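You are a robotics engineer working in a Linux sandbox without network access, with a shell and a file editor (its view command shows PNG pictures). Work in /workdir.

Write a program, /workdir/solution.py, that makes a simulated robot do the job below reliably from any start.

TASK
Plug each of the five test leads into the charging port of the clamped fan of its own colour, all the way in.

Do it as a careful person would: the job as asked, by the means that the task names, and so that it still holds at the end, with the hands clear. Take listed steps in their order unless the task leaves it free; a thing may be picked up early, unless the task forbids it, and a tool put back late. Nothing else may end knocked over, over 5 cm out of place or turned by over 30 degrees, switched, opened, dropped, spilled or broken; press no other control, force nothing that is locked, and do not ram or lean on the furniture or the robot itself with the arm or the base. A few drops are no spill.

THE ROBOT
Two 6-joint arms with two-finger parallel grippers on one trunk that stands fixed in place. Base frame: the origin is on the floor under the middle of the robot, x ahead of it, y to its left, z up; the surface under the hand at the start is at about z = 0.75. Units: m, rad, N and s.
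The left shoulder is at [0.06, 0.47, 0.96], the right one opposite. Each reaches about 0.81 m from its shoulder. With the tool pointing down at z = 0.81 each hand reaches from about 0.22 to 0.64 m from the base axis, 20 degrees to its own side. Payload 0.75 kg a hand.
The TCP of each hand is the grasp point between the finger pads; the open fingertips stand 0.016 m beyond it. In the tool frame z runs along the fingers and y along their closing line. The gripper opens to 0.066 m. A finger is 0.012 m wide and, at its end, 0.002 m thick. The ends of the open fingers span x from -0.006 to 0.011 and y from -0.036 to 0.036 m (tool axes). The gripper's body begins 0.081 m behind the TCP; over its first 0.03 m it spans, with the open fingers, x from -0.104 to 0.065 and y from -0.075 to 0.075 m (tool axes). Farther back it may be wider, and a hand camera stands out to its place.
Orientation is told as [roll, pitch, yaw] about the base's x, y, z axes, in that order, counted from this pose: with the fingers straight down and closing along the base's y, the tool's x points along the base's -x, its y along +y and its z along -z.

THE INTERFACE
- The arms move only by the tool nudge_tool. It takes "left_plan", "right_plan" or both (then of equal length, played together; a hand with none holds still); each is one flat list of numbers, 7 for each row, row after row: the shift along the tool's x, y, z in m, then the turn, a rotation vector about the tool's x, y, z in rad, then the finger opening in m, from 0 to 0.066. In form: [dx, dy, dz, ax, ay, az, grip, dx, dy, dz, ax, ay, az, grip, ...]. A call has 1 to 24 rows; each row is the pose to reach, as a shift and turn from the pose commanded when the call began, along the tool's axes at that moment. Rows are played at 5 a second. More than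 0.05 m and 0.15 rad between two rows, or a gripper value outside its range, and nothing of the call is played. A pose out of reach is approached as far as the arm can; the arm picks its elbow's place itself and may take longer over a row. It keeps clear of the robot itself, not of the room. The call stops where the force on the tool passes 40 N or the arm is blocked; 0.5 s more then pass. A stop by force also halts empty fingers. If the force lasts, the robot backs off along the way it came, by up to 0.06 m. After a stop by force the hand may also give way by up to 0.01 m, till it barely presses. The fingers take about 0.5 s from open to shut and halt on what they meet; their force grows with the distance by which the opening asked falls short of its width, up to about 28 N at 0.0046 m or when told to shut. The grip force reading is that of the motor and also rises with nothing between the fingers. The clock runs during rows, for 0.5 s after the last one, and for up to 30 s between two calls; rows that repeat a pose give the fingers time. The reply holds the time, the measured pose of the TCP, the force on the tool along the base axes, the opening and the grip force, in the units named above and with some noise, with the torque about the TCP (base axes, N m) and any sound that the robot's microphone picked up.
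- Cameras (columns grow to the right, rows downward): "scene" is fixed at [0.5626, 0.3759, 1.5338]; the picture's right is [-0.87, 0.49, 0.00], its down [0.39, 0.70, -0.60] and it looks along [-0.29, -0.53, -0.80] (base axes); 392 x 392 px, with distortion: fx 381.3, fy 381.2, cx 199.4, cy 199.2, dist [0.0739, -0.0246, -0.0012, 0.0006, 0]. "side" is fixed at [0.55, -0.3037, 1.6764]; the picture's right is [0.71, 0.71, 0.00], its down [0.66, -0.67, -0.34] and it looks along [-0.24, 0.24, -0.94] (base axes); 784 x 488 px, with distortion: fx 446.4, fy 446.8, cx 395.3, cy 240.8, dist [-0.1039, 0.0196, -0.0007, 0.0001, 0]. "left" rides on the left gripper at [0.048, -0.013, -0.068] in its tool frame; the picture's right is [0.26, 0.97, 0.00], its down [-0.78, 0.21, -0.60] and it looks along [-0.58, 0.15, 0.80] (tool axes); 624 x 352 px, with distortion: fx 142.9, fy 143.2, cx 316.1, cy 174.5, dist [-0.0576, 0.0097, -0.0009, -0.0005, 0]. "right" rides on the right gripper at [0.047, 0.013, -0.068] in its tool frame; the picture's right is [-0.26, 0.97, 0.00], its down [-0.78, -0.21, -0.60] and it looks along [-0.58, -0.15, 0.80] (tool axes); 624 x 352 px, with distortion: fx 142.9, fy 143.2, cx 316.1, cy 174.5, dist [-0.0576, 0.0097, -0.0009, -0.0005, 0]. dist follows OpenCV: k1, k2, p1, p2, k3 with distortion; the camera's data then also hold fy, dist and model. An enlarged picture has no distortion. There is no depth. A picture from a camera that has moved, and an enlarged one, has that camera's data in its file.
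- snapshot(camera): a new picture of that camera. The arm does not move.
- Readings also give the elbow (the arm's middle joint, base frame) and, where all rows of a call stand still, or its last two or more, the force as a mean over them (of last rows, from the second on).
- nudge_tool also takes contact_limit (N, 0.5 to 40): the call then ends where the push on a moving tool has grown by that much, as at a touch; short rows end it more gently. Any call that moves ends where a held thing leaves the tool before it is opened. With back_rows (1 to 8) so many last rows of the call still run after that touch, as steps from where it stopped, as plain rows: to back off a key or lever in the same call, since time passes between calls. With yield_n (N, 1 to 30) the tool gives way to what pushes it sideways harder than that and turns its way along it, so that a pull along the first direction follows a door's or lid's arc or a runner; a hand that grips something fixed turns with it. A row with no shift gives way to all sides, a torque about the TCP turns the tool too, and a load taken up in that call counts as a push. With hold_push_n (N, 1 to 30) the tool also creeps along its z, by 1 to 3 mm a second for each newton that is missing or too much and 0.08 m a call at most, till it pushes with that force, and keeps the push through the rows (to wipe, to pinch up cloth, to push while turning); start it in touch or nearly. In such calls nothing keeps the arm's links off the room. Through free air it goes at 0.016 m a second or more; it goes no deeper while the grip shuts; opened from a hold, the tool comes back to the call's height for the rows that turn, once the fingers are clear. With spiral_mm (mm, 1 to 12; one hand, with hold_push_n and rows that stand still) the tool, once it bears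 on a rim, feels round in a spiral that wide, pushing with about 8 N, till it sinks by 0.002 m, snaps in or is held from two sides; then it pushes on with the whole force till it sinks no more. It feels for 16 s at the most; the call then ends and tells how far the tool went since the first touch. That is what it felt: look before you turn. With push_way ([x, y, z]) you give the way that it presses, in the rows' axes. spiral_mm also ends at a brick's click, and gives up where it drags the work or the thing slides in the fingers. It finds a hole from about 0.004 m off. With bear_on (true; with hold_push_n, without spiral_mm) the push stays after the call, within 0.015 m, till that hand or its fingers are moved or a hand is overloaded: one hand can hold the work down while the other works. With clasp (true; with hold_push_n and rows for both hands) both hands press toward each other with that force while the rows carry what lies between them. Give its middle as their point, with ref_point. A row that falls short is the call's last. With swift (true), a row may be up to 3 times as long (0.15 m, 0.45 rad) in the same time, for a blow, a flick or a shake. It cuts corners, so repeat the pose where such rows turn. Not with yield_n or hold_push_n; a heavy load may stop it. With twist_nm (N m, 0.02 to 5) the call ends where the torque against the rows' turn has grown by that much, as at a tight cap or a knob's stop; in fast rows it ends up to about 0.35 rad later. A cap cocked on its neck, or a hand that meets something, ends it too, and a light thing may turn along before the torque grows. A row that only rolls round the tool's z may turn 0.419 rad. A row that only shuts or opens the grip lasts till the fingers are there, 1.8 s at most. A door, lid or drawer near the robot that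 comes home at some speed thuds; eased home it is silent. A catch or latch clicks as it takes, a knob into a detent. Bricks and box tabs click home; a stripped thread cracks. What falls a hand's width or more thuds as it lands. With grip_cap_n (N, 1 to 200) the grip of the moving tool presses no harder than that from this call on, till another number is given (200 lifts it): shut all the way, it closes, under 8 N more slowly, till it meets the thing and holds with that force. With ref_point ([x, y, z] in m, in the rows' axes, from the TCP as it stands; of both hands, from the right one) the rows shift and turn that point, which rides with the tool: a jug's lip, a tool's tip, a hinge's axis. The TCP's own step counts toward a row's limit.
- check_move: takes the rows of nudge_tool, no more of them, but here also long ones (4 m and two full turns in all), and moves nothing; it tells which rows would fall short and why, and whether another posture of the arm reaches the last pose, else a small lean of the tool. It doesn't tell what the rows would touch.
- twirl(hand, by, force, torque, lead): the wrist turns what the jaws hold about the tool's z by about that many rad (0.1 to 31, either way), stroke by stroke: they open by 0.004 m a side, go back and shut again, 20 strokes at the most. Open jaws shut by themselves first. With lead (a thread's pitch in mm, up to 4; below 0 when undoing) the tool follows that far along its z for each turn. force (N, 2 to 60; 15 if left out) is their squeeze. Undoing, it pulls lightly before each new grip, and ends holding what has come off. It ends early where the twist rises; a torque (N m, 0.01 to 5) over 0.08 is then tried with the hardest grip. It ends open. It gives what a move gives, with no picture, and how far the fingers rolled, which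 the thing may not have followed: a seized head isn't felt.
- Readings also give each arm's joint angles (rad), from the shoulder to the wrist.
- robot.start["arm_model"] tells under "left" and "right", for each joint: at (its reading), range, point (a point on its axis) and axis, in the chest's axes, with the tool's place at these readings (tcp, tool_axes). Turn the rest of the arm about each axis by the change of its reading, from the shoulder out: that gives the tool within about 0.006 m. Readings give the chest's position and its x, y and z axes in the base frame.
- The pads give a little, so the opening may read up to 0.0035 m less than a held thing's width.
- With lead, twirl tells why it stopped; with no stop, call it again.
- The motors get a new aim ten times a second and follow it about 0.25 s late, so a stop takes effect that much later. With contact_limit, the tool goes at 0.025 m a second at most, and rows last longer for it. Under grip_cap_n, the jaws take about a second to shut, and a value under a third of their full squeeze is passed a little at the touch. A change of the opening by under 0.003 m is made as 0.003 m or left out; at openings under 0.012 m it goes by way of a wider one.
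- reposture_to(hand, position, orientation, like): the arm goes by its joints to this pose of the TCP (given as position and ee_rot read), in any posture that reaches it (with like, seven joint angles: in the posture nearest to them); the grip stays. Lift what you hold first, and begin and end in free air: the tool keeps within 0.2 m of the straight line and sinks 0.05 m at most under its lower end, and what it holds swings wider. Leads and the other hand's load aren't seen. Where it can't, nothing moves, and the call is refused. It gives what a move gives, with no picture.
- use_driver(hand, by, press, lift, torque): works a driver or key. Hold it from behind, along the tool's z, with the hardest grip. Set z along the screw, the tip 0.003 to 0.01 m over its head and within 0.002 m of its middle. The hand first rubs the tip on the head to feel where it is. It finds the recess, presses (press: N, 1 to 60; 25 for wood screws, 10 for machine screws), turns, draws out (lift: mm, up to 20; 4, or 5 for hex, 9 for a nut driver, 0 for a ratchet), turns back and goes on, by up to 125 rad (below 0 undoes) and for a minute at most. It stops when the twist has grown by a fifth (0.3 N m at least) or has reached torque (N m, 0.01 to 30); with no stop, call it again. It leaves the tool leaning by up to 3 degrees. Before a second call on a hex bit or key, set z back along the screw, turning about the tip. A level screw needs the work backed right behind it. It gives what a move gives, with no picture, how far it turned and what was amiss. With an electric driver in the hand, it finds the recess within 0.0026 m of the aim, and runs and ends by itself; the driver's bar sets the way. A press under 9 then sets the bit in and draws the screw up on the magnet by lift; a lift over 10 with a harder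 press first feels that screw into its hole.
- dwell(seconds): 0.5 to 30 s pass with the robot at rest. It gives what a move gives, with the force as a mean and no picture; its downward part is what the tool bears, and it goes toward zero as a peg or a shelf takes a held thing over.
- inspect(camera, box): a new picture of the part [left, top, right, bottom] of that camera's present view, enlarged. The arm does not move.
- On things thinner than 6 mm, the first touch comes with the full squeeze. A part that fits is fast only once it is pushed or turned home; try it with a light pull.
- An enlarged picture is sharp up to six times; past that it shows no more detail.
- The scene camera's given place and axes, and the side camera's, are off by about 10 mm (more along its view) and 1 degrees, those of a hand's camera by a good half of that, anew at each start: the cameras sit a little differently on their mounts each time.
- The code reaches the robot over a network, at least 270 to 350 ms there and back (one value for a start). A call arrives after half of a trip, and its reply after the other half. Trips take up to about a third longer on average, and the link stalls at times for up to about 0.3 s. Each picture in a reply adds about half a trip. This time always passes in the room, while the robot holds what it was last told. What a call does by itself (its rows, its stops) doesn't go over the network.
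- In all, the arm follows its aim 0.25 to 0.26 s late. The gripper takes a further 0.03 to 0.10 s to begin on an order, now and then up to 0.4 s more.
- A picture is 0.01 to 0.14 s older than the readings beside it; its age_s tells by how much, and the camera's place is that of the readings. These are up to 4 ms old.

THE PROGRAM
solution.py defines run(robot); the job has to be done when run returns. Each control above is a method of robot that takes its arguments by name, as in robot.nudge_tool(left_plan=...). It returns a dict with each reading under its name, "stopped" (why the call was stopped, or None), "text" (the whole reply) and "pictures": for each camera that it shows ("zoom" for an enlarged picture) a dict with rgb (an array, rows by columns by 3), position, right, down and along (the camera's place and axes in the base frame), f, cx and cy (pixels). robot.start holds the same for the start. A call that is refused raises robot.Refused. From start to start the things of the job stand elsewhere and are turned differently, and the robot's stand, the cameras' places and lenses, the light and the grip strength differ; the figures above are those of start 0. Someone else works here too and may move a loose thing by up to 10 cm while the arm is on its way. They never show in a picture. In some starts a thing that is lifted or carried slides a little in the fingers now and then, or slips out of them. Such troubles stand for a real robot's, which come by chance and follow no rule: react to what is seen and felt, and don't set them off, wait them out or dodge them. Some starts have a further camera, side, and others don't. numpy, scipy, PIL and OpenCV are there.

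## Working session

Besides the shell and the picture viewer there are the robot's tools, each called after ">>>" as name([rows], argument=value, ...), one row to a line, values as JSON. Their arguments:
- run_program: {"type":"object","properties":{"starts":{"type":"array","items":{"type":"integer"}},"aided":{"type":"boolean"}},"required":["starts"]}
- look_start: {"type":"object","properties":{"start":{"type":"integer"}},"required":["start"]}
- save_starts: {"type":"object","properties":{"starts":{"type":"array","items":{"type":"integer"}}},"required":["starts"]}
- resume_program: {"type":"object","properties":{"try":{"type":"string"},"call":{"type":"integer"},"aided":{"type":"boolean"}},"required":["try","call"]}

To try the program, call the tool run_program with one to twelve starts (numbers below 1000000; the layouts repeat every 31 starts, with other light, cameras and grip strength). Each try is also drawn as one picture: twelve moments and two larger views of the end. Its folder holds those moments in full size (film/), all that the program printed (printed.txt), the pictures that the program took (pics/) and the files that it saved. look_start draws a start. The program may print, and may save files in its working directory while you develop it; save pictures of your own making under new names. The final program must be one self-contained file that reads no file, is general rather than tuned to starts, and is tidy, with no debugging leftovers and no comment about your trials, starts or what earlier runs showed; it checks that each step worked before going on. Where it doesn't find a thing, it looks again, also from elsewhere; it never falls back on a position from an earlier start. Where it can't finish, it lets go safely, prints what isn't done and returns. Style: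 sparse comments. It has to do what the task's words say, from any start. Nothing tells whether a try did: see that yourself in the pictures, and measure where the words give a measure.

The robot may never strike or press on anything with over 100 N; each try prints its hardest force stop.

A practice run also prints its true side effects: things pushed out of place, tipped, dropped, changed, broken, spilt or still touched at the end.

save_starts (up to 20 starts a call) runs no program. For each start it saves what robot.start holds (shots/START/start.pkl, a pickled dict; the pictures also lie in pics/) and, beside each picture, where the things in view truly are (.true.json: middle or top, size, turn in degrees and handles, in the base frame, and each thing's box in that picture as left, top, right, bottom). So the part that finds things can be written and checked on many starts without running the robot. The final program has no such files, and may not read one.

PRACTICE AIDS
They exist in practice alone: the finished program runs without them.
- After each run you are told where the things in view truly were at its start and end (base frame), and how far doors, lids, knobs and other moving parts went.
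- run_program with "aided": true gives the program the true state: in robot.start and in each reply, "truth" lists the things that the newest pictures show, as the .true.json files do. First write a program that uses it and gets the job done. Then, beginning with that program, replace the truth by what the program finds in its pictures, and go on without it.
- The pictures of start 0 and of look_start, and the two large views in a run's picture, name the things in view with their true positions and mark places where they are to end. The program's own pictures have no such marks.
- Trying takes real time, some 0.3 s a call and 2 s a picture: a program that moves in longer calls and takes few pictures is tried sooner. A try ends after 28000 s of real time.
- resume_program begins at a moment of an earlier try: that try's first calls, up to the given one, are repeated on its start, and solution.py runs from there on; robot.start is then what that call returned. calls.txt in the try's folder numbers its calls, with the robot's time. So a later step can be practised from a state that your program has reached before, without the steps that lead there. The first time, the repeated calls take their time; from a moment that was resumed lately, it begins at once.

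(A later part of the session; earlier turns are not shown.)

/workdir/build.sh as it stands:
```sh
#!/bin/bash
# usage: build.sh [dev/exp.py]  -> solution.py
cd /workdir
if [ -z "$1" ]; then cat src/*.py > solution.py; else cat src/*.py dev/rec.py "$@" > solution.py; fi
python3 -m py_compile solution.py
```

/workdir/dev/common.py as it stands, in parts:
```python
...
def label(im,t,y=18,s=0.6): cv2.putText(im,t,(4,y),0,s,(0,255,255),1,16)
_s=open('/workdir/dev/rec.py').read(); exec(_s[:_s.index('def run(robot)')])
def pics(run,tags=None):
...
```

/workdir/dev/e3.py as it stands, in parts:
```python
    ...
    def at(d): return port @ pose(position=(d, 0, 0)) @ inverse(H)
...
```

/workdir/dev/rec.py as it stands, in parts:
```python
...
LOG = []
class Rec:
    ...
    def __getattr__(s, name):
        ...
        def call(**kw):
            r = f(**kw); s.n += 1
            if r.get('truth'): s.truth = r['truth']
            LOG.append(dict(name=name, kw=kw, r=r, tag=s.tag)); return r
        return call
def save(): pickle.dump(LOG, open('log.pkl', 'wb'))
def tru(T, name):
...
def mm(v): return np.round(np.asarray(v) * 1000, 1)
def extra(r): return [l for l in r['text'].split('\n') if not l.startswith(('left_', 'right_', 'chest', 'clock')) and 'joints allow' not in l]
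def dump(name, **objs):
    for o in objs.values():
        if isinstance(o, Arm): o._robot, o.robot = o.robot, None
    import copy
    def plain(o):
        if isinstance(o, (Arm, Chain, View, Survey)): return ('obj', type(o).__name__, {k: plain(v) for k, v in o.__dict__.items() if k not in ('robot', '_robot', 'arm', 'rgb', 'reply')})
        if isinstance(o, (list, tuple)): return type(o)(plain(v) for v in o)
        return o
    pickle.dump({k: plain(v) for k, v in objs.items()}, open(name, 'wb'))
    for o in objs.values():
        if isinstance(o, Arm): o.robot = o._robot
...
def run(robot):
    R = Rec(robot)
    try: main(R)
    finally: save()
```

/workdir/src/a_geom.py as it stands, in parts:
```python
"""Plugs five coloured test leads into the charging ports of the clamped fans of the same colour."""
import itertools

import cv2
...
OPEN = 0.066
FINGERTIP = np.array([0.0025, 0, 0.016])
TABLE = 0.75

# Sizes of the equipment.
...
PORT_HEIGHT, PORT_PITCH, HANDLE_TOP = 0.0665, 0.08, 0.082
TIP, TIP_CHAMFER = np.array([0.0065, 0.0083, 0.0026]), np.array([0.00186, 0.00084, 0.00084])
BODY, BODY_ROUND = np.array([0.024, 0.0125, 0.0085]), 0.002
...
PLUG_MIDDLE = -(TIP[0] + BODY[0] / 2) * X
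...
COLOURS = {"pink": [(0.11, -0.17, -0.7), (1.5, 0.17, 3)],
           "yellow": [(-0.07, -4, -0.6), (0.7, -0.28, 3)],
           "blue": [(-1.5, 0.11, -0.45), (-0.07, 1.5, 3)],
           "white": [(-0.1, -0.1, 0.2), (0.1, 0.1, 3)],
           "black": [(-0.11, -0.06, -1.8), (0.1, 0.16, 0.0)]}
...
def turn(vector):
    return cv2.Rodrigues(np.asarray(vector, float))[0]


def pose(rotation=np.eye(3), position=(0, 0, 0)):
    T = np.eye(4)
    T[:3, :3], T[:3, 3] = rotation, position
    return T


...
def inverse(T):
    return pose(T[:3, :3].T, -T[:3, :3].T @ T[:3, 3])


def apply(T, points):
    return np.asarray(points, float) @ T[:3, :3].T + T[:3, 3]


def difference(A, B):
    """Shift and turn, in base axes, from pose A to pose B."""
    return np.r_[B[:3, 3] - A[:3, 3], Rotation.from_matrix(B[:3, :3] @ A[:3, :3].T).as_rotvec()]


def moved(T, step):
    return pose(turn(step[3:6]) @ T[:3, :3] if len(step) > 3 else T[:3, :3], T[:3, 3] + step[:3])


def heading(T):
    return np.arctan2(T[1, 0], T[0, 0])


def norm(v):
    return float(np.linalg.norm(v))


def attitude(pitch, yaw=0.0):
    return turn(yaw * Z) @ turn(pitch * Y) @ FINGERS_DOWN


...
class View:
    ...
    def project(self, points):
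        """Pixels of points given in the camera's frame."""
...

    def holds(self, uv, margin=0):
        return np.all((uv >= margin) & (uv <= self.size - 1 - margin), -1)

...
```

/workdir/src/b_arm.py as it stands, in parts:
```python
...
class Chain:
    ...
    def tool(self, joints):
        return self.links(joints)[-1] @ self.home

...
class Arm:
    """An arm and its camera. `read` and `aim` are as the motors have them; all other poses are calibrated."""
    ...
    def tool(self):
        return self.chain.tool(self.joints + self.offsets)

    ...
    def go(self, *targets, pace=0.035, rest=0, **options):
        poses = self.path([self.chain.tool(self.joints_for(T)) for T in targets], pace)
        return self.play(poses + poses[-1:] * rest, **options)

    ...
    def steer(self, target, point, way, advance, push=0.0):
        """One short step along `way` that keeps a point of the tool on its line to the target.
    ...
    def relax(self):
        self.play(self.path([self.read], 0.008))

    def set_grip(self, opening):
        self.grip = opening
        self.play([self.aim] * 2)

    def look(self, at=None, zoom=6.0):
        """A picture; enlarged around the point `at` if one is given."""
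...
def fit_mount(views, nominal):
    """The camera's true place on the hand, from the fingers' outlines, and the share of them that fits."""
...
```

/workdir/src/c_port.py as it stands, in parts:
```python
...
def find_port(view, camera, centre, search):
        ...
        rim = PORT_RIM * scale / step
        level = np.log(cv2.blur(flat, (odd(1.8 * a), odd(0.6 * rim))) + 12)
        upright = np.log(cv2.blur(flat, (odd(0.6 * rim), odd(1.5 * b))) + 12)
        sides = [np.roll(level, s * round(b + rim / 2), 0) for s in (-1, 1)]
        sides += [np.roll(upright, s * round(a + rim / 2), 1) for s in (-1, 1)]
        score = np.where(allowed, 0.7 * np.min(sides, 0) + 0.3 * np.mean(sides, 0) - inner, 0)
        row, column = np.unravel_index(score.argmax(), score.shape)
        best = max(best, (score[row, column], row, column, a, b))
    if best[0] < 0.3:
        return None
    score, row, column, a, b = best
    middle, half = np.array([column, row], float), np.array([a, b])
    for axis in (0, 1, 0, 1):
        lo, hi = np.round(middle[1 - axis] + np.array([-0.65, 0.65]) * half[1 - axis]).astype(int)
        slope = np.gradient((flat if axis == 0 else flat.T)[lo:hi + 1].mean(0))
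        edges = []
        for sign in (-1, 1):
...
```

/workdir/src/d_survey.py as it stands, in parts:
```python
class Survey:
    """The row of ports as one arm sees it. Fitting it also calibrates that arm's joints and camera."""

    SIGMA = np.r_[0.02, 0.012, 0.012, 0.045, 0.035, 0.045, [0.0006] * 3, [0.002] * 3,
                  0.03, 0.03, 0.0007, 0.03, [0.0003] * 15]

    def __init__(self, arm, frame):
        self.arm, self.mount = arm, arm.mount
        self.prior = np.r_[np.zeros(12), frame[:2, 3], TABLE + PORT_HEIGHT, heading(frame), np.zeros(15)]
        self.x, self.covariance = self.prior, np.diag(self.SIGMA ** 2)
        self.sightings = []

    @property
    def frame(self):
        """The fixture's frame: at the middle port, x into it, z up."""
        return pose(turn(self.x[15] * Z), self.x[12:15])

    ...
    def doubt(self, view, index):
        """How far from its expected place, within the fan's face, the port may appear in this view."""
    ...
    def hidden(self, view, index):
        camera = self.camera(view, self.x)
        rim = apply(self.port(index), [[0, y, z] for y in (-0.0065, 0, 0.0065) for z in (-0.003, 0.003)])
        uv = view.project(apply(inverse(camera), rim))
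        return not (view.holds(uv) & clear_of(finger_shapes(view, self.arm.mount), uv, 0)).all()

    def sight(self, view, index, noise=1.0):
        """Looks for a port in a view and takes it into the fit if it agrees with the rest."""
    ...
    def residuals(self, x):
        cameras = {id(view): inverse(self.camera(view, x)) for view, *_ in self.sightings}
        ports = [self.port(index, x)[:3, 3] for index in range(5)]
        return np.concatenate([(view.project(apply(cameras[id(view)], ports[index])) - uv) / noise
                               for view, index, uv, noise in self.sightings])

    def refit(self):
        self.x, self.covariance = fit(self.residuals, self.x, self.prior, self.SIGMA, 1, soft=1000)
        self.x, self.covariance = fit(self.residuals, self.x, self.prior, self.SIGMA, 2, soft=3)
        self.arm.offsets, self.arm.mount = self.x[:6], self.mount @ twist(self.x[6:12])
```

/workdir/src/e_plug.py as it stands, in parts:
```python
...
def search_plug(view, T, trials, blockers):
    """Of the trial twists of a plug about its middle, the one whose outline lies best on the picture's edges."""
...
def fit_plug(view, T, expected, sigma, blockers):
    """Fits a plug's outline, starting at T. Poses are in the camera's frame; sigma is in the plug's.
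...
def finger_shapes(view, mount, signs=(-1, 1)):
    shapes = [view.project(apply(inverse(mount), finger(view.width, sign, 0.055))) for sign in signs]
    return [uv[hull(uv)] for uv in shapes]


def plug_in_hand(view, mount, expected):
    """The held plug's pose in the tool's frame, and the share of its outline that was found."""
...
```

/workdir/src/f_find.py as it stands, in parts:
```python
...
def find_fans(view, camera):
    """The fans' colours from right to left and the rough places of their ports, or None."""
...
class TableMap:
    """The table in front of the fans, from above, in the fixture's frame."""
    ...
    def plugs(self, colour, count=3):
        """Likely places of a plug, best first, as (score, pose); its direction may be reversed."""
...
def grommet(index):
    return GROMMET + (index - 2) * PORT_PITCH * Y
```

```bash
cd /workdir; python3 - <<'E'
s=open('/workdir/src/d_survey.py').read()
s=s.replace('''    def __init__(self, arm, frame):
        self.arm, self.mount = arm, arm.mount
        self.prior = np.r_[np.zeros(12), frame[:2, 3], TABLE + PORT_HEIGHT, heading(frame), np.zeros(15)]
        self.x, self.covariance = self.prior, np.diag(self.SIGMA ** 2)
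        self.sightings = []
''','''    def __init__(self, arm, overview, ports):
        self.arm, self.mount = arm, arm.mount
        self.x = self.prior = np.r_[np.zeros(12), ports.mean(0), np.zeros(16)]
        pixels = overview.project(apply(inverse(arm.camera(overview)), ports))
        self.sightings = [(overview, index, uv, 6.0) for index, uv in enumerate(pixels)]
        self.refit()
''')
s=s.replace("0.03, 0.03, 0.0007, 0.03, [0.0003] * 15]","0.05, 0.05, 0.0004, 0.08, [0.0003] * 15]")
s+='''
    def agreeing(self):
        """How many close sightings the fit explains."""
        return int(np.sum(np.linalg.norm(self.residuals(self.x).reshape(-1, 2)[5:], axis=1) < 3))
'''
open('/workdir/src/d_survey.py','w').write(s)
s=open('/workdir/src/c_port.py').read()
s=s.replace("if best[0] < 0.3:","if best[0] < 0.42:")
open('/workdir/src/c_port.py','w').write(s)
E
cat > src/g_hand.py <<'E'


# ---------------------------------------------------------------- handling

class Trouble(Exception):
    pass


def grasp_for(plug, pitch):
    """The tool's pose that takes a plug by the sides of its body, with the fingertips level with its underside."""
    tips = PLUG_MIDDLE + [-0.001, 0, 0.005 * abs(np.sin(pitch)) - BODY[2] / 2]
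    return plug @ pose(attitude(pitch), tips) @ pose(position=-FINGERTIP)


def port_pose(index):
    return pose(position=(index - 2) * PORT_PITCH * Y)


class Hand:
    """What one arm can do at the fixture. Poses passed in and out are in the fixture's frame."""

    def __init__(self, robot, side):
        self.arm = Arm(robot, side)
        self.survey = None
        self.held = None

    def world(self, T):
        return self.survey.frame @ T

    def local(self, T):
        return inverse(self.survey.frame) @ T

    def stretch(self, T):
        return self.arm.chain.stretch(self.world(T))

    def within_reach(self, T, limit=0.955):
        while self.arm.chain.stretch(T) > limit:
            toward = (self.arm.chain.points[1] - T[:3, 3]) * [1, 1, 0]
            T = moved(T, 0.003 * toward / norm(toward))
        return T

    def travel(self, T):
        """Moves the empty hand, over the fans and cords if it has far to go."""
        arm, target = self.arm, self.within_reach(self.world(T), 0.975)
        stops = [target]
        if norm((target - arm.tool)[:2, 3]) > 0.03:
            stops = [self.within_reach(moved(P, max(0, CLEAR_HEIGHT - P[2, 3]) * Z), 0.975) for P in (arm.tool, target)] + stops
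        arm.go(*stops, rest=1)

    def park(self, shift=(0, 0, 0)):
        arm = self.arm
        arm.grip = OPEN if self.held is None and arm.tool[2, 3] > CLEAR_HEIGHT else arm.grip
        above = self.within_reach(moved(arm.tool, np.array([-0.02, 0, max(0, 0.93 - arm.tool[2, 3])])))
        arm.go(above, pose(attitude(-0.1), np.array([0.31, 0.39 * arm.sign, 1.0]) + shift))

    # Calibration

    def find_fingers(self):
        arm, nominal, fits = self.arm, self.arm.mount, []
        for shift in ((0, 0, 0), (0.08, -0.08 * arm.sign, -0.04), (0.04, -0.2 * arm.sign, 0)):
            self.park(shift)
            views = []
            for opening in (0.025, 0.06):
                arm.set_grip(opening)
                views.append(arm.look(apply(arm.tool, FINGERTIP - 0.01 * Z), 3.5))
            fits.append(fit_mount(views, nominal))
            if fits[-1][1] > 0.75:
                break
        arm.mount = max(fits, key=lambda found: found[1])[0]

    def find_fixture(self):
        """Finds the fans and calibrates the arm on their ports. Returns their colours from right to left."""
        arm, mount = self.arm, self.arm.mount
        for x, y, z, pitch in ((0.33, 0.06, 1.02, -0.3), (0.3, 0.0, 1.05, -0.2), (0.42, 0.08, 1.02, -0.4),
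                               (0.34, 0.2, 1.05, -0.3), (0.28, 0.06, 1.0, -0.45)):
            arm.offsets, arm.mount, arm.grip = np.zeros(6), mount, OPEN
            arm.go(self.within_reach(pose(attitude(pitch), (x, y * arm.sign, z))), rest=1)
            view = arm.look()
            fans = find_fans(view, arm.camera(view))
            if fans:
                self.survey = Survey(arm, view, fans[1])
                if self.sight_ports():
                    return fans[0]
                self.park()
        raise Trouble("the fans were not found")

    def sight_ports(self):
        arm, survey = self.arm, self.survey
        near = [index for index in range(5)[::-arm.sign] if self.stretch(grasp_for(port_pose(index), PITCH)) < 0.95]
        outer, middle, inner = (near[0], near[len(near) // 2], near[-1]) if near else (2 + 2 * arm.sign,) * 3
        inward = -arm.sign * Y
        for index, offset, pitch, spread in ((middle, [-0.07, 0, 0.05], -0.4, 0),
                                             (middle, [-0.04, 0, 0.06] - 0.02 * inward, -0.45, 2),
                                             (outer, [-0.085, 0, -0.01] + 0.01 * inward, -0.35, 0),
                                             (outer, [-0.03, 0, 0.02], -0.35, 0),
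                                             (inner, [-0.085, 0, -0.01], -0.35, 0),
                                             (inner, [-0.03, 0, 0.02], -0.35, 0)):
            self.travel(port_pose(index) @ pose(attitude(pitch), offset))
            for other in sorted(range(max(0, index - spread), min(5, index + spread + 1)), key=lambda k: abs(k - index)):
                if spread == 0 or other != index:
                    self.sight_port(other)
            if len(survey.sightings) == 5 and spread:
                return False
        return survey.agreeing() >= max(5, len(survey.sightings) - 7)

    def sight_port(self, index):
        arm, survey = self.arm, self.survey
        here = arm.lens.at(arm.joints, arm.width)
        if survey.hidden(here, index):
            return False
        return survey.sight(arm.look(survey.port(index)[:3, 3], 6 if survey.doubt(here, index) < 0.004 else 3.5), index)

    # Looking for plugs

    def scan(self, y, back=0.0):
        arm = self.arm
        self.travel(self.local(self.within_reach(self.world(pose(attitude(3 * back - 0.25), (-0.06 - back, y, 0.09))))))
        view = arm.look(apply(arm.camera(), (0, -0.62, 1)), 1.8)
        return TableMap(view, self.local(arm.camera(view)), arm.mount)

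    def look_at(self, plug):
        arm = self.arm
        view = arm.look(apply(self.world(plug), PLUG_MIDDLE), 6)
        return view, self.local(arm.camera(view)), finger_shapes(view, arm.mount)

    def measure_lying(self, plug, pitch):
        """A close look at a plug on the table: its exact pose, or None."""
        self.arm.grip = 0.05
        self.travel(moved(grasp_for(plug, pitch), np.array([-0.005, 0, 0.028])))
        view, camera, fingers = self.look_at(plug)
        steps = np.arange(-0.009, 0.0091, 0.001)
        trials = [np.array([x, y, 0, 0, 0, yaw]) for x in steps for y in steps[2:-2] for yaw in (-0.2, -0.1, 0, 0.1, 0.2)]
        fits = []
        for end in (np.eye(4), pose(turn(np.pi * Z), 2 * PLUG_MIDDLE)):
            T = search_plug(view, inverse(camera) @ plug @ end, trials, fingers)
            fits.append(fit_plug(view, T, T, [0.003, 0.003, 0.002, 0.02, 0.02, 0.1], fingers))
        T, share = max(fits, key=lambda found: found[1])
        log('lying', [round(f[1], 2) for f in fits], mm(difference(plug, camera @ T)))
        if share < 0.5:
            return None
        found = camera @ T
        return pose(turn(heading(found) * Z), found[:3, 3])

    def measure_held(self):
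        arm = self.arm
        if arm.width < 0.0095:
            raise Trouble("the plug slipped out")
        view = arm.look(apply(arm.tool @ self.held, PLUG_MIDDLE + 0.002 * X), 6)
        held, share = plug_in_hand(view, arm.mount, self.held)
        log('held', round(share, 2), mm(difference(np.eye(4), inverse(self.held) @ held)))
        if share > 0.35:
            self.held = held
        return view

    # Moving plugs

    def descend(self, target, point):
        """Lowers the tool onto the table along a vertical line through the target."""
        arm, stalls = self.arm, 0
        for _ in range(25):
            before = difference(target @ pose(position=point), arm.tool @ pose(position=point))[:3]
            if before[2] < -0.002 or stalls == 2:
                return
            off_line = before[2] > 0.009 and norm(before[:2]) > 0.0004 + 0.12 * before[2]
            if not arm.steer(target, point, -Z, 0.001 if off_line else 0.004 if before[2] > 0.006 else 0.0025):
                raise Trouble("the hand was stopped on its way down")
            sunk = before[2] - difference(target @ pose(position=point), arm.tool @ pose(position=point))[2]
            stalls = stalls + 1 if sunk < 0.0008 and before[2] < 0.0045 else 0

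    def pick(self, plug, pitch):
        arm = self.arm
        target = self.world(grasp_for(plug, pitch))
        arm.grip = 0.022
        arm.go(moved(target, 0.016 * Z), pace=0.008)
        self.descend(target, FINGERTIP)
        gap = difference(target, arm.tool)
        arm.set_grip(0.0)
        log('pick', mm(gap), arm.width)
        if not 0.0102 < arm.width < 0.0126:
            self.let_go()
            raise Trouble("the fingers did not close on the plug")
        self.held = inverse(grasp_for(np.eye(4), pitch)) @ pose(position=(-gap[:3] @ plug[:3, 0], 0, 0.001 - gap[2]))
        self.carry(moved(plug, np.array([min(0, -0.015 - plug[0, 3]), 0, 0.02])))
        self.measure_held()

    def carry(self, *plugs):
        stops = [self.within_reach(self.world(plug @ inverse(self.held)), 0.98) for plug in plugs]
        if not self.arm.go(*stops, pace=0.012, rest=1):
            raise Trouble("the hand was stopped while carrying")

    def plug(self):
        return self.local(self.arm.tool @ self.held)

    def let_go(self):
        arm = self.arm
        arm.relax()
        arm.set_grip(0.028)
        self.held = None
        arm.go(self.within_reach(moved(arm.tool, np.array([-0.008, 0, 0.032])), 0.975), pace=0.008, rest=1)

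    def lay_down(self, spot):
        self.carry(moved(self.plug(), 0.01 * Z), moved(spot, 0.03 * Z), moved(spot, 0.012 * Z))
        self.descend(self.world(spot @ inverse(self.held)), apply(self.held, PLUG_MIDDLE))
        self.let_go()

    def bring(self, index, filled):
        """Carries the held plug to just before a port, around the plugs that are already in."""
        start, port = self.plug(), port_pose(index)
        low, high = sorted((start[1, 3], port[1, 3]))
        passed = [port_pose(other)[1, 3] for other in filled if low - 0.03 < port_pose(other)[1, 3] < high + 0.03]
        stops = [pose(position=(min(start[0, 3], -0.03), start[1, 3], 0.0))]
        if passed:
            stops = [pose(position=(-0.05, y, 0.02)) for y in (start[1, 3], port[1, 3])]
        self.carry(*stops, moved(port, -0.018 * X))

    def depth(self, index):
        """Where the held plug's end is, seen from a port's mouth."""
        return (inverse(self.survey.port(index)) @ self.arm.tool @ self.held)[:3, 3]

    def push_in(self, index, offset):
        """Leads the plug into the port in short steps and presses it home. True if it went in."""
        arm, port = self.arm, self.survey.port(index)
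        target, way, tip = port @ pose(position=offset) @ inverse(self.held), port[:3, 0], self.held[:3, 3]
        arm.sounds, push, progress, waits = "", 0.0, 1.0, 0
        for _ in range(45):
            before = self.depth(index) - offset
            advance, more = (0.003 if before[0] < -0.007 else 0.002), 0.0
            if -0.0045 < before[0] < -0.001 and norm(before[1:]) > 0.0007 and waits < 5:
                advance, waits = 0.0004, waits + 1
            elif before[0] >= -0.001 and progress < 0.001:
                advance, more = max(progress, 0.0), 2.5
            push += more
            if push > (23 if before[0] > 0.0022 else 11):
                return False
            moved_on = arm.steer(target, tip, way, advance, more)
            depth = self.depth(index)[0]
            progress = depth - before[0] + (0.001 if advance == 0.0004 else 0)
            log(' %4.1f' % push, mm(self.depth(index)), arm.force.round(), arm.sounds, level=2)
            if "snap" in arm.sounds or depth > TIP[0]:
                arm.steer(target, tip, way, 0.001, 2.5 if push < 20 else 0.0)
                return True
            if not moved_on or arm.width < 0.0095:
                return False
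        return False

    def insert(self, index):
        arm = self.arm
        for y, z in ((0, 0), (0, 0), (0, 0.8), (0, -0.8), (0.8, 0), (-0.8, 0), (0, 1.5), (0, -1.5)):
            self.survey.sight(self.measure_held(), index)
            done = self.push_in(index, np.array([0, y, z]) / 1000)
            log('push', done, mm(self.depth(index)), arm.sounds)
            if done:
                self.let_go()
                return
            arm.relax()
            arm.shift(-0.012 * self.survey.port(index)[:3, 0], pace=0.004)
            self.carry(moved(port_pose(index), -0.024 * X), moved(port_pose(index), -0.016 * X))
        raise Trouble("the plug did not go in")

    def measure_seated(self, index):
        """How far the plug in this port is from home, or None if none is seen there."""
        home = self.local(self.survey.port(index)) @ pose(position=TIP[0] * X)
        self.arm.grip = 0.05
        self.travel(moved(grasp_for(home, PITCH), np.array([-0.004, 0, 0.026])))
        view, camera, fingers = self.look_at(home)
        trials = [np.array([x, y, 0, 0, 0, 0]) for x in np.arange(-0.006, 0.0011, 0.0005) for y in (-0.0005, 0, 0.0005)]
        T = search_plug(view, inverse(camera) @ home, trials, fingers)
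        T, share = fit_plug(view, T, inverse(camera) @ home, [0.003, 0.0005, 0.0003, 0.02, 0.03, 0.02], fingers)
        log('seated', round(share, 2), mm(difference(home, camera @ T)))
        return -(inverse(home) @ camera @ T)[0, 3] if share > 0.4 else None
E
cat > src/h_job.py <<'E'


# ---------------------------------------------------------------- the job

class Job:
    def __init__(self, robot):
        self.hands = [Hand(robot, side) for side in ("left", "right")]
        self.active = None
        self.ports, self.anchors, self.lying, self.seated = {}, {}, {}, set()

    def use(self, hand):
        if self.active not in (None, hand):
            self.active.park()
        self.active = hand
        return hand

    def prepare(self):
        for hand in self.hands:
            hand.park()
        cords = 0
        for hand in self.hands:
            self.use(hand).find_fingers()
            self.ports = {colour: index for index, colour in enumerate(hand.find_fixture())}
            log(hand.arm.side, list(self.ports), hand.survey.agreeing(), len(hand.survey.sightings) - 5, mm(hand.survey.x[:6]), mm(hand.survey.x[12:16]))
            cords = cords + self.scan(hand, 0.1 * hand.arm.sign).cords()
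        self.anchors = dict(zip(COLOURS, linear_sum_assignment(-cords)[1]))
        log('anchors', self.anchors, cords.max(1).round(2))

    def waiting(self):
        return [colour for colour in self.ports if colour not in self.seated]

    def scan(self, hand, y, back=0.0):
        table = self.use(hand).scan(y, back)
        for colour in self.waiting():
            for score, plug in table.plugs(colour)[:1]:
                self.lying[colour] = plug
                log('  seen', colour, round(score, 2), mm(apply(plug, PLUG_MIDDLE)), round(heading(plug), 2), level=2)
        return table

    def overhang(self, colour, other):
        """How far the other plug would lie under this lead once it is plugged in."""
        port, anchor = port_pose(self.ports[colour])[1, 3], grommet(self.anchors[colour])[1]
        toward = np.sign(port - anchor)
        y = apply(self.lying[other], PLUG_MIDDLE)[1]
        return max(0.0, min(0.055 + (port - y) * toward, max((y - anchor) * toward - 0.015, 0.055 - abs(y - port))))

    def covers(self, colour):
        return max([self.overhang(colour, other) for other in self.waiting() if other != colour and other in self.lying],
                   default=0.0)

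    def choose_hand(self, *plugs):
        """The hand and its pitch that reach all these places of a plug most easily, or None."""
        options = []
        for hand, pitch in itertools.product(self.hands, (PITCH, -0.45, -0.55)):
            stretch = max(hand.stretch(grasp_for(plug, pitch)) for plug in plugs)
            if stretch < 0.972:
                cost = max(stretch, 0.9) + 4 * max(stretch - 0.945, 0) - 0.25 * pitch + 0.01 * (hand is not self.active)
                options.append((cost, len(options), hand, pitch))
        return min(options)[2:] if options else None

    def take(self, hand, pitch, colour):
        plug = self.use(hand).measure_lying(self.lying[colour], pitch)
        if plug is None:
            del self.lying[colour]
            raise Trouble("the plug is not where it was")
        self.lying[colour] = plug
        hand.pick(plug, pitch)

    def move(self, colour, spot):
        hand, pitch = self.choose_hand(self.lying[colour], spot)
        log('MOVE', colour, hand.arm.side, pitch)
        self.take(hand, pitch, colour)
        hand.lay_down(spot)
        self.lying[colour] = spot

    def plug_in(self, colour):
        index = self.ports[colour]
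        hand, pitch = self.choose_hand(self.lying[colour], port_pose(index) @ pose(position=TIP[0] * X))
        log('PLUG', colour, hand.arm.side, pitch)
        self.use(hand).arm.grip = OPEN
        hand.travel(grasp_for(moved(port_pose(index), -0.008 * X), pitch))
        log('sight', hand.sight_port(index), hand.survey.residuals(hand.survey.x)[-2:].round(1))
        self.take(hand, pitch, colour)
        hand.bring(index, [self.ports[other] for other in self.seated])
        hand.insert(index)
        short = hand.measure_seated(index)
        if short is not None and short < 0.0012:
            self.seated.add(colour)

    def step(self):
        for colour in self.waiting():
            if colour not in self.lying:
                y = grommet(self.anchors[colour])[1]
                self.scan(min(self.hands, key=lambda hand: hand.stretch(pose(attitude(PITCH), (0, y, 0)))), y)
        known = [colour for colour in self.waiting() if colour in self.lying]
        colour = min(known, key=lambda c: (self.covers(c), abs(self.ports[c] - self.anchors[c])))
        if self.covers(colour) > 0:
            for other in known:
                side = (self.anchors[other] - 2) // 2 if self.anchors[other] in (0, 4) else 0
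                if side and any(self.overhang(c, other) > 0 for c in known if c != other):
                    spot = pose(position=(-0.032, side * (2 * PORT_PITCH + 0.07), BODY[2] / 2 - PORT_HEIGHT))
                    return self.move(other, spot)
        self.plug_in(colour)

    def run(self):
        self.prepare()
        for _ in range(12):
            if not self.waiting():
                break
            try:
                self.step()
            except Trouble as trouble:
                log('TROUBLE', trouble)
                if self.active.held is not None:
                    self.active.let_go()
        self.active.park()
        print("not done:", self.waiting())
E
python3 - <<'E'
s=open('/workdir/src/a_geom.py').read()
s=s.replace("TABLE = 0.75\n","TABLE, CLEAR_HEIGHT = 0.75, 0.88\nPITCH = -0.35\n")
s=s.replace('''    def holds(self, uv''','''    def at(self, joints, width):
        """This lens with the arm in another posture."""
        view = copy.copy(self)
        view.joints, view.width = joints, width
        return view

    def holds(self, uv''').replace("import itertools\n","import copy\nimport itertools\n")
open('/workdir/src/a_geom.py','w').write(s)
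s=open('/workdir/dev/rec.py').read()
s=s.replace("def save():","""REC = []
def log(*a, level=1):
    t = ' '.join(str(x) for x in a); n = REC[0].n if REC else 0
    open('full.txt', 'a').write(f'[{n}] {t}\\n')
def save():""").replace("    R = Rec(robot)\n","    R = Rec(robot); REC.append(R)\n")
s=s.replace("LOG.append(dict(name=name, kw=kw, r=r, tag=s.tag)); return r","""fr = sys._getframe(1); names = []
            while fr and len(names) < 6: names.append(fr.f_code.co_name); fr = fr.f_back
            tag = next((n for n in names if n not in ('look', 'look_at', 'play', 'go', 'call')), '')
            LOG.append(dict(name=name, kw=kw, r=r, tag=s.tag or tag))
            if name == 'nudge_tool' and [l for l in extra(r) if not l.startswith('stops so far')]: log('   !', tag, *extra(r))
            return r""")
open('/workdir/dev/rec.py','w').write(s)
E
cat > dev/main.py <<'E'
def main(R):
    Job(R).run()
E
./build.sh dev/main.py
```

```text
(no output)
```

>>> run_program(starts=[0], aided=true)

```text
start 0: the program ran to its end; ended at 525 s after 343 calls; force stops 1, the hardest at 51 N; side effects: none; picture: runs/018_start0/film.png
truly, at the start (base frame, m): black test lead middle [0.352, 0.086, 0.753]; black plug middle [0.348, 0.068, 0.754], turned -86.0 degrees; pink test lead middle [0.351, -0.006, 0.753]; pink plug middle [0.348, -0.033, 0.754], turned -86.0 degrees; white test lead middle [0.351, -0.095, 0.753]; white plug middle [0.348, -0.134, 0.754], turned -94.0 degrees; blue test lead middle [0.355, -0.18, 0.753]; blue plug middle [0.36, -0.218, 0.754], turned -90.0 degrees; yellow test lead middle [0.359, -0.237, 0.753]; yellow plug middle [0.376, -0.251, 0.754], turned -93.0 degrees
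truly, at the end (base frame, m): black test lead middle [0.37, 0.035, 0.783]; black plug middle [0.391, -0.02, 0.817], turned -90.0 degrees; pink test lead middle [0.38, 0.051, 0.787]; pink plug middle [0.391, 0.06, 0.817], turned -90.0 degrees; white test lead middle [0.37, -0.127, 0.786]; white plug middle [0.391, -0.18, 0.817], turned -90.0 degrees; blue test lead middle [0.37, -0.207, 0.787]; blue plug middle [0.391, -0.26, 0.817], turned -90.0 degrees; yellow test lead middle [0.391, -0.16, 0.771]; yellow plug middle [0.391, -0.1, 0.817], turned -90.0 degrees
not done: []
```

```bash
cd /workdir; grep -v '^\[[0-9]*\]  *[0-9.]* \[' runs/018_start0/full.txt | cut -c1-200
```

```text
[23] left ['blue', 'white', 'yellow', 'black', 'pink'] 8 8 [-1.5  3.9 -4.  49.3 14.  70.3] [ 392.8 -108.5  816.5  -13.7]
[25]   seen blue 0.64 [ -34.5 -117.   -62.2] -0.39
[25]   seen white 1.0 [-55.5 -36.  -62.2] -0.2
[25]   seen yellow 0.53 [  -7.5 -132.   -62.2] -0.39
[25]   seen black 1.0 [-52.5 168.  -62.2] 0.0
[25]   seen pink 0.91 [-54.   69.  -62.2] 0.0
[47] right ['blue', 'white', 'yellow', 'black', 'pink'] 7 7 [  1.1   3.3  -1.   -5.   42.4 -21.3] [ 395.5 -101.7  816.5   -2.4]
[49]   seen blue 1.0 [ -43.5 -118.5  -62.2] -0.2
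[49]   seen white 1.0 [-57.  -34.5 -62.2] -0.2
[49]   seen yellow 1.0 [ -28.5 -151.5  -62.2] 0.0
[49]   seen pink 0.99 [-57.   66.  -62.2] 0.0
[49] anchors {'pink': np.int64(3), 'yellow': np.int64(0), 'blue': np.int64(1), 'white': np.int64(2), 'black': np.int64(4)} [1.38 1.48 1.39 1.04 0.84]
[49] MOVE yellow right -0.35
[51] lying [0.91, 0.64] [  2.2   0.1  -0.2  -3.2  17.4 -46.7]
[60] pick [  2.1   1.1   0.7   5.9 -11.8  -0.9] 0.0114
[62] held 0.94 [  1.   -0.   -1.  -18.   -1.    4.1]
[74] PLUG blue right -0.35
[76] sight True [-1.1  0.3]
[78] lying [0.83, 0.2] [  1.9   3.7  -0.3  -2.1   5.4 196.5]
[88] pick [ -1.6  -2.1   0.5 -10.8  -2.   -2.6] 0.0114
[90] held 0.84 [  1.4   0.5   0.4   1.1 -29.1  21.9]
[92] held 0.91 [ 0.1 -0.1 -0.1  2.8 -4.  -2.1]
[109]    ! steer heard: snap
[110] push True [ 8.2 -0.8 -0.2] heard: snap
[115] seated 0.88 [ 0.3 -0.3 -0.4 -9.3 17.4  0.3]
[115] PLUG white right -0.35
[117] sight True [ 0.1 -0.1]
[119] lying [0.96, 0.63] [  2.5   1.9   0.1  -4.3  -0.8 120.4]
[130] pick [-1.  -0.4  0.3 -6.4 -2.6  1.8] 0.0112
[132] held 0.72 [ 0.7 -0.  -1.2 -0.3  7.7 -2.4]
[134] held 0.81 [-0.  -0.   0.1 -1.5 -7.2 -0.1]
[149]    ! steer heard: snap
[150] push True [ 7.9 -1.1 -0.2] heard: snap
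[155] seated 0.84 [-0.  -0.2 -0.5  0.7 37.4 -1.2]
[155] PLUG yellow right -0.35
[157] sight True [0.1 0. ]
[159] lying [0.25, 0.18] [   3.7    0.1    0.3    5.7   -4.6 -252.3]
[159] TROUBLE the plug is not where it was
[161]   seen yellow 1.0 [ -49.5 -226.5  -62.2] -0.39
[161]   seen pink 0.51 [ 16.5  99.  -62.2] 0.39
[161] PLUG yellow right -0.35
[163] sight True [ 0.  -0.5]
[165] lying [0.88, 0.59] [ 3.5 -0.3 -0.6 -4.2 -9.3 -9.8]
[175] pick [  2.6   1.2   1.    9.3 -17.1   8.4] 0.0114
[177] held 0.8 [ -0.1   0.2   0.6 -10.9 -39.4  17.5]
[180] held 0.87 [-0.2 -0.1  0.2 -0.3  2.6 -5.7]
[197]    ! steer heard: snap
[198] push True [ 8.4 -1.2 -0.4] heard: snap
[203] seated 0.87 [ 0.3 -0.2 -0.1  0.4 19.5  1. ]
[203] MOVE black left -0.35
[206] lying [0.99, 0.52] [ -1.1   1.1  -1.1   4.2 -16.7  68.2]
[215] pick [ 0.6 -1.6  1.  -3.  -2.2 -1. ] 0.0114
[217] held 0.93 [ -0.7  -0.3   0.6   1.1 -44.5 -21.6]
[230] PLUG pink right -0.55
[233] sight True [ 0.  -0.5]
[234]    ! travel stops so far: 1, the hardest at 51 N stopped in row 10 (right hand): the force on the tool passed its limit at 51 N (the readings are from after the stop); the commanded pose is now 
[235] lying [0.14, 0.14] [ -28.3   -3.5   -0.1   -3.9   -6.5 2953.7]
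[235] TROUBLE the plug is not where it was
[237]   seen black 0.94 [-45.  229.5 -62.2] 0.2
[237]   seen pink 1.0 [-57.   67.5 -62.2] 0.0
[237] PLUG pink left -0.35
[240] sight True [-0.1  0.5]
[242] lying [0.91, 0.65] [ 2.2  1.2 -0.6 -2.4 20.7 63.2]
[252] pick [ 1.5 -0.9  0.5 -6.9 -3.8  7.1] 0.0112
[254] held 0.46 [ 2.  -0.  -1.5 15.5  8.7  2.2]
[256] held 0.84 [ -2.   -0.2   1.4  -8.5 -10.  -12.9]
[277]    ! steer heard: snap stops so far: 1, the hardest at 51 N
[278] push True [ 7.7  0.5 -0.3] heard: snap
[283] seated 0.94 [  0.8   0.4   0.1 -11.1  -1.    0.2]
[283] PLUG black left -0.35
[285] sight True [-0.   0.1]
[287] lying [0.58, 0.35] [   3.7   -3.8    1.    22.3  -31.9 -185.7]
[298] pick [ 0.9  0.7 -1.1  7.9 -1.1  5.8] 0.0114
[300] held 0.9 [ -1.1  -0.1   1.5  -5.4 -99.9 -17.6]
[302] held 0.84 [-0.   0.1  0.1 -0.1 -0.8  6.3]
[315] push False [ 1.5 -0.4 -2.2] 
[319] held 0.89 [  0.1   0.    0.8   0.8 -49.8   4.9]
[336]    ! steer heard: snap stops so far: 1, the hardest at 51 N
[337] push True [ 7.9  1.2 -1. ] heard: snap
[342] seated 0.83 [ 0.6  0.4 -0.2  8.2  7.7  3.1]
```

```bash
cd /workdir && ls && wc -l src/*.py dev/*.py && cat build.sh
```

```text
__pycache__
an1.py
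an2.py
an3.py
an4.py
an5.py
an6.py
build.sh
dev
dev.py
embed.py
fing.py
kin.py
lib0.py
mont.py
pics
plot.py
portfit.py
runs
shots
show.py
solution.py
src
start0
t.py
v
  180 src/a_geom.py
  205 src/b_arm.py
   42 src/c_port.py
   75 src/d_survey.py
   99 src/e_plug.py
  113 src/f_find.py
  270 src/g_hand.py
  117 src/h_job.py
   31 dev/common.py
   37 dev/e1.py
   17 dev/e2.py
   23 dev/e3.py
    8 dev/emb.py
    2 dev/main.py
   53 dev/rec.py
   14 dev/t_fans.py
   44 dev/t_geo.py
   15 dev/t_held.py
   11 dev/t_k.py
    2 dev/t_k2.py
   12 dev/t_mount.py
    8 dev/t_tip.py
 1378 total
#!/bin/bash
# usage: build.sh [dev/exp.py]  -> solution.py
cd /workdir
if [ -z "$1" ]; then cat src/*.py > solution.py; else cat src/*.py dev/rec.py "$@" > solution.py; fi
python3 -m py_compile solution.py
```

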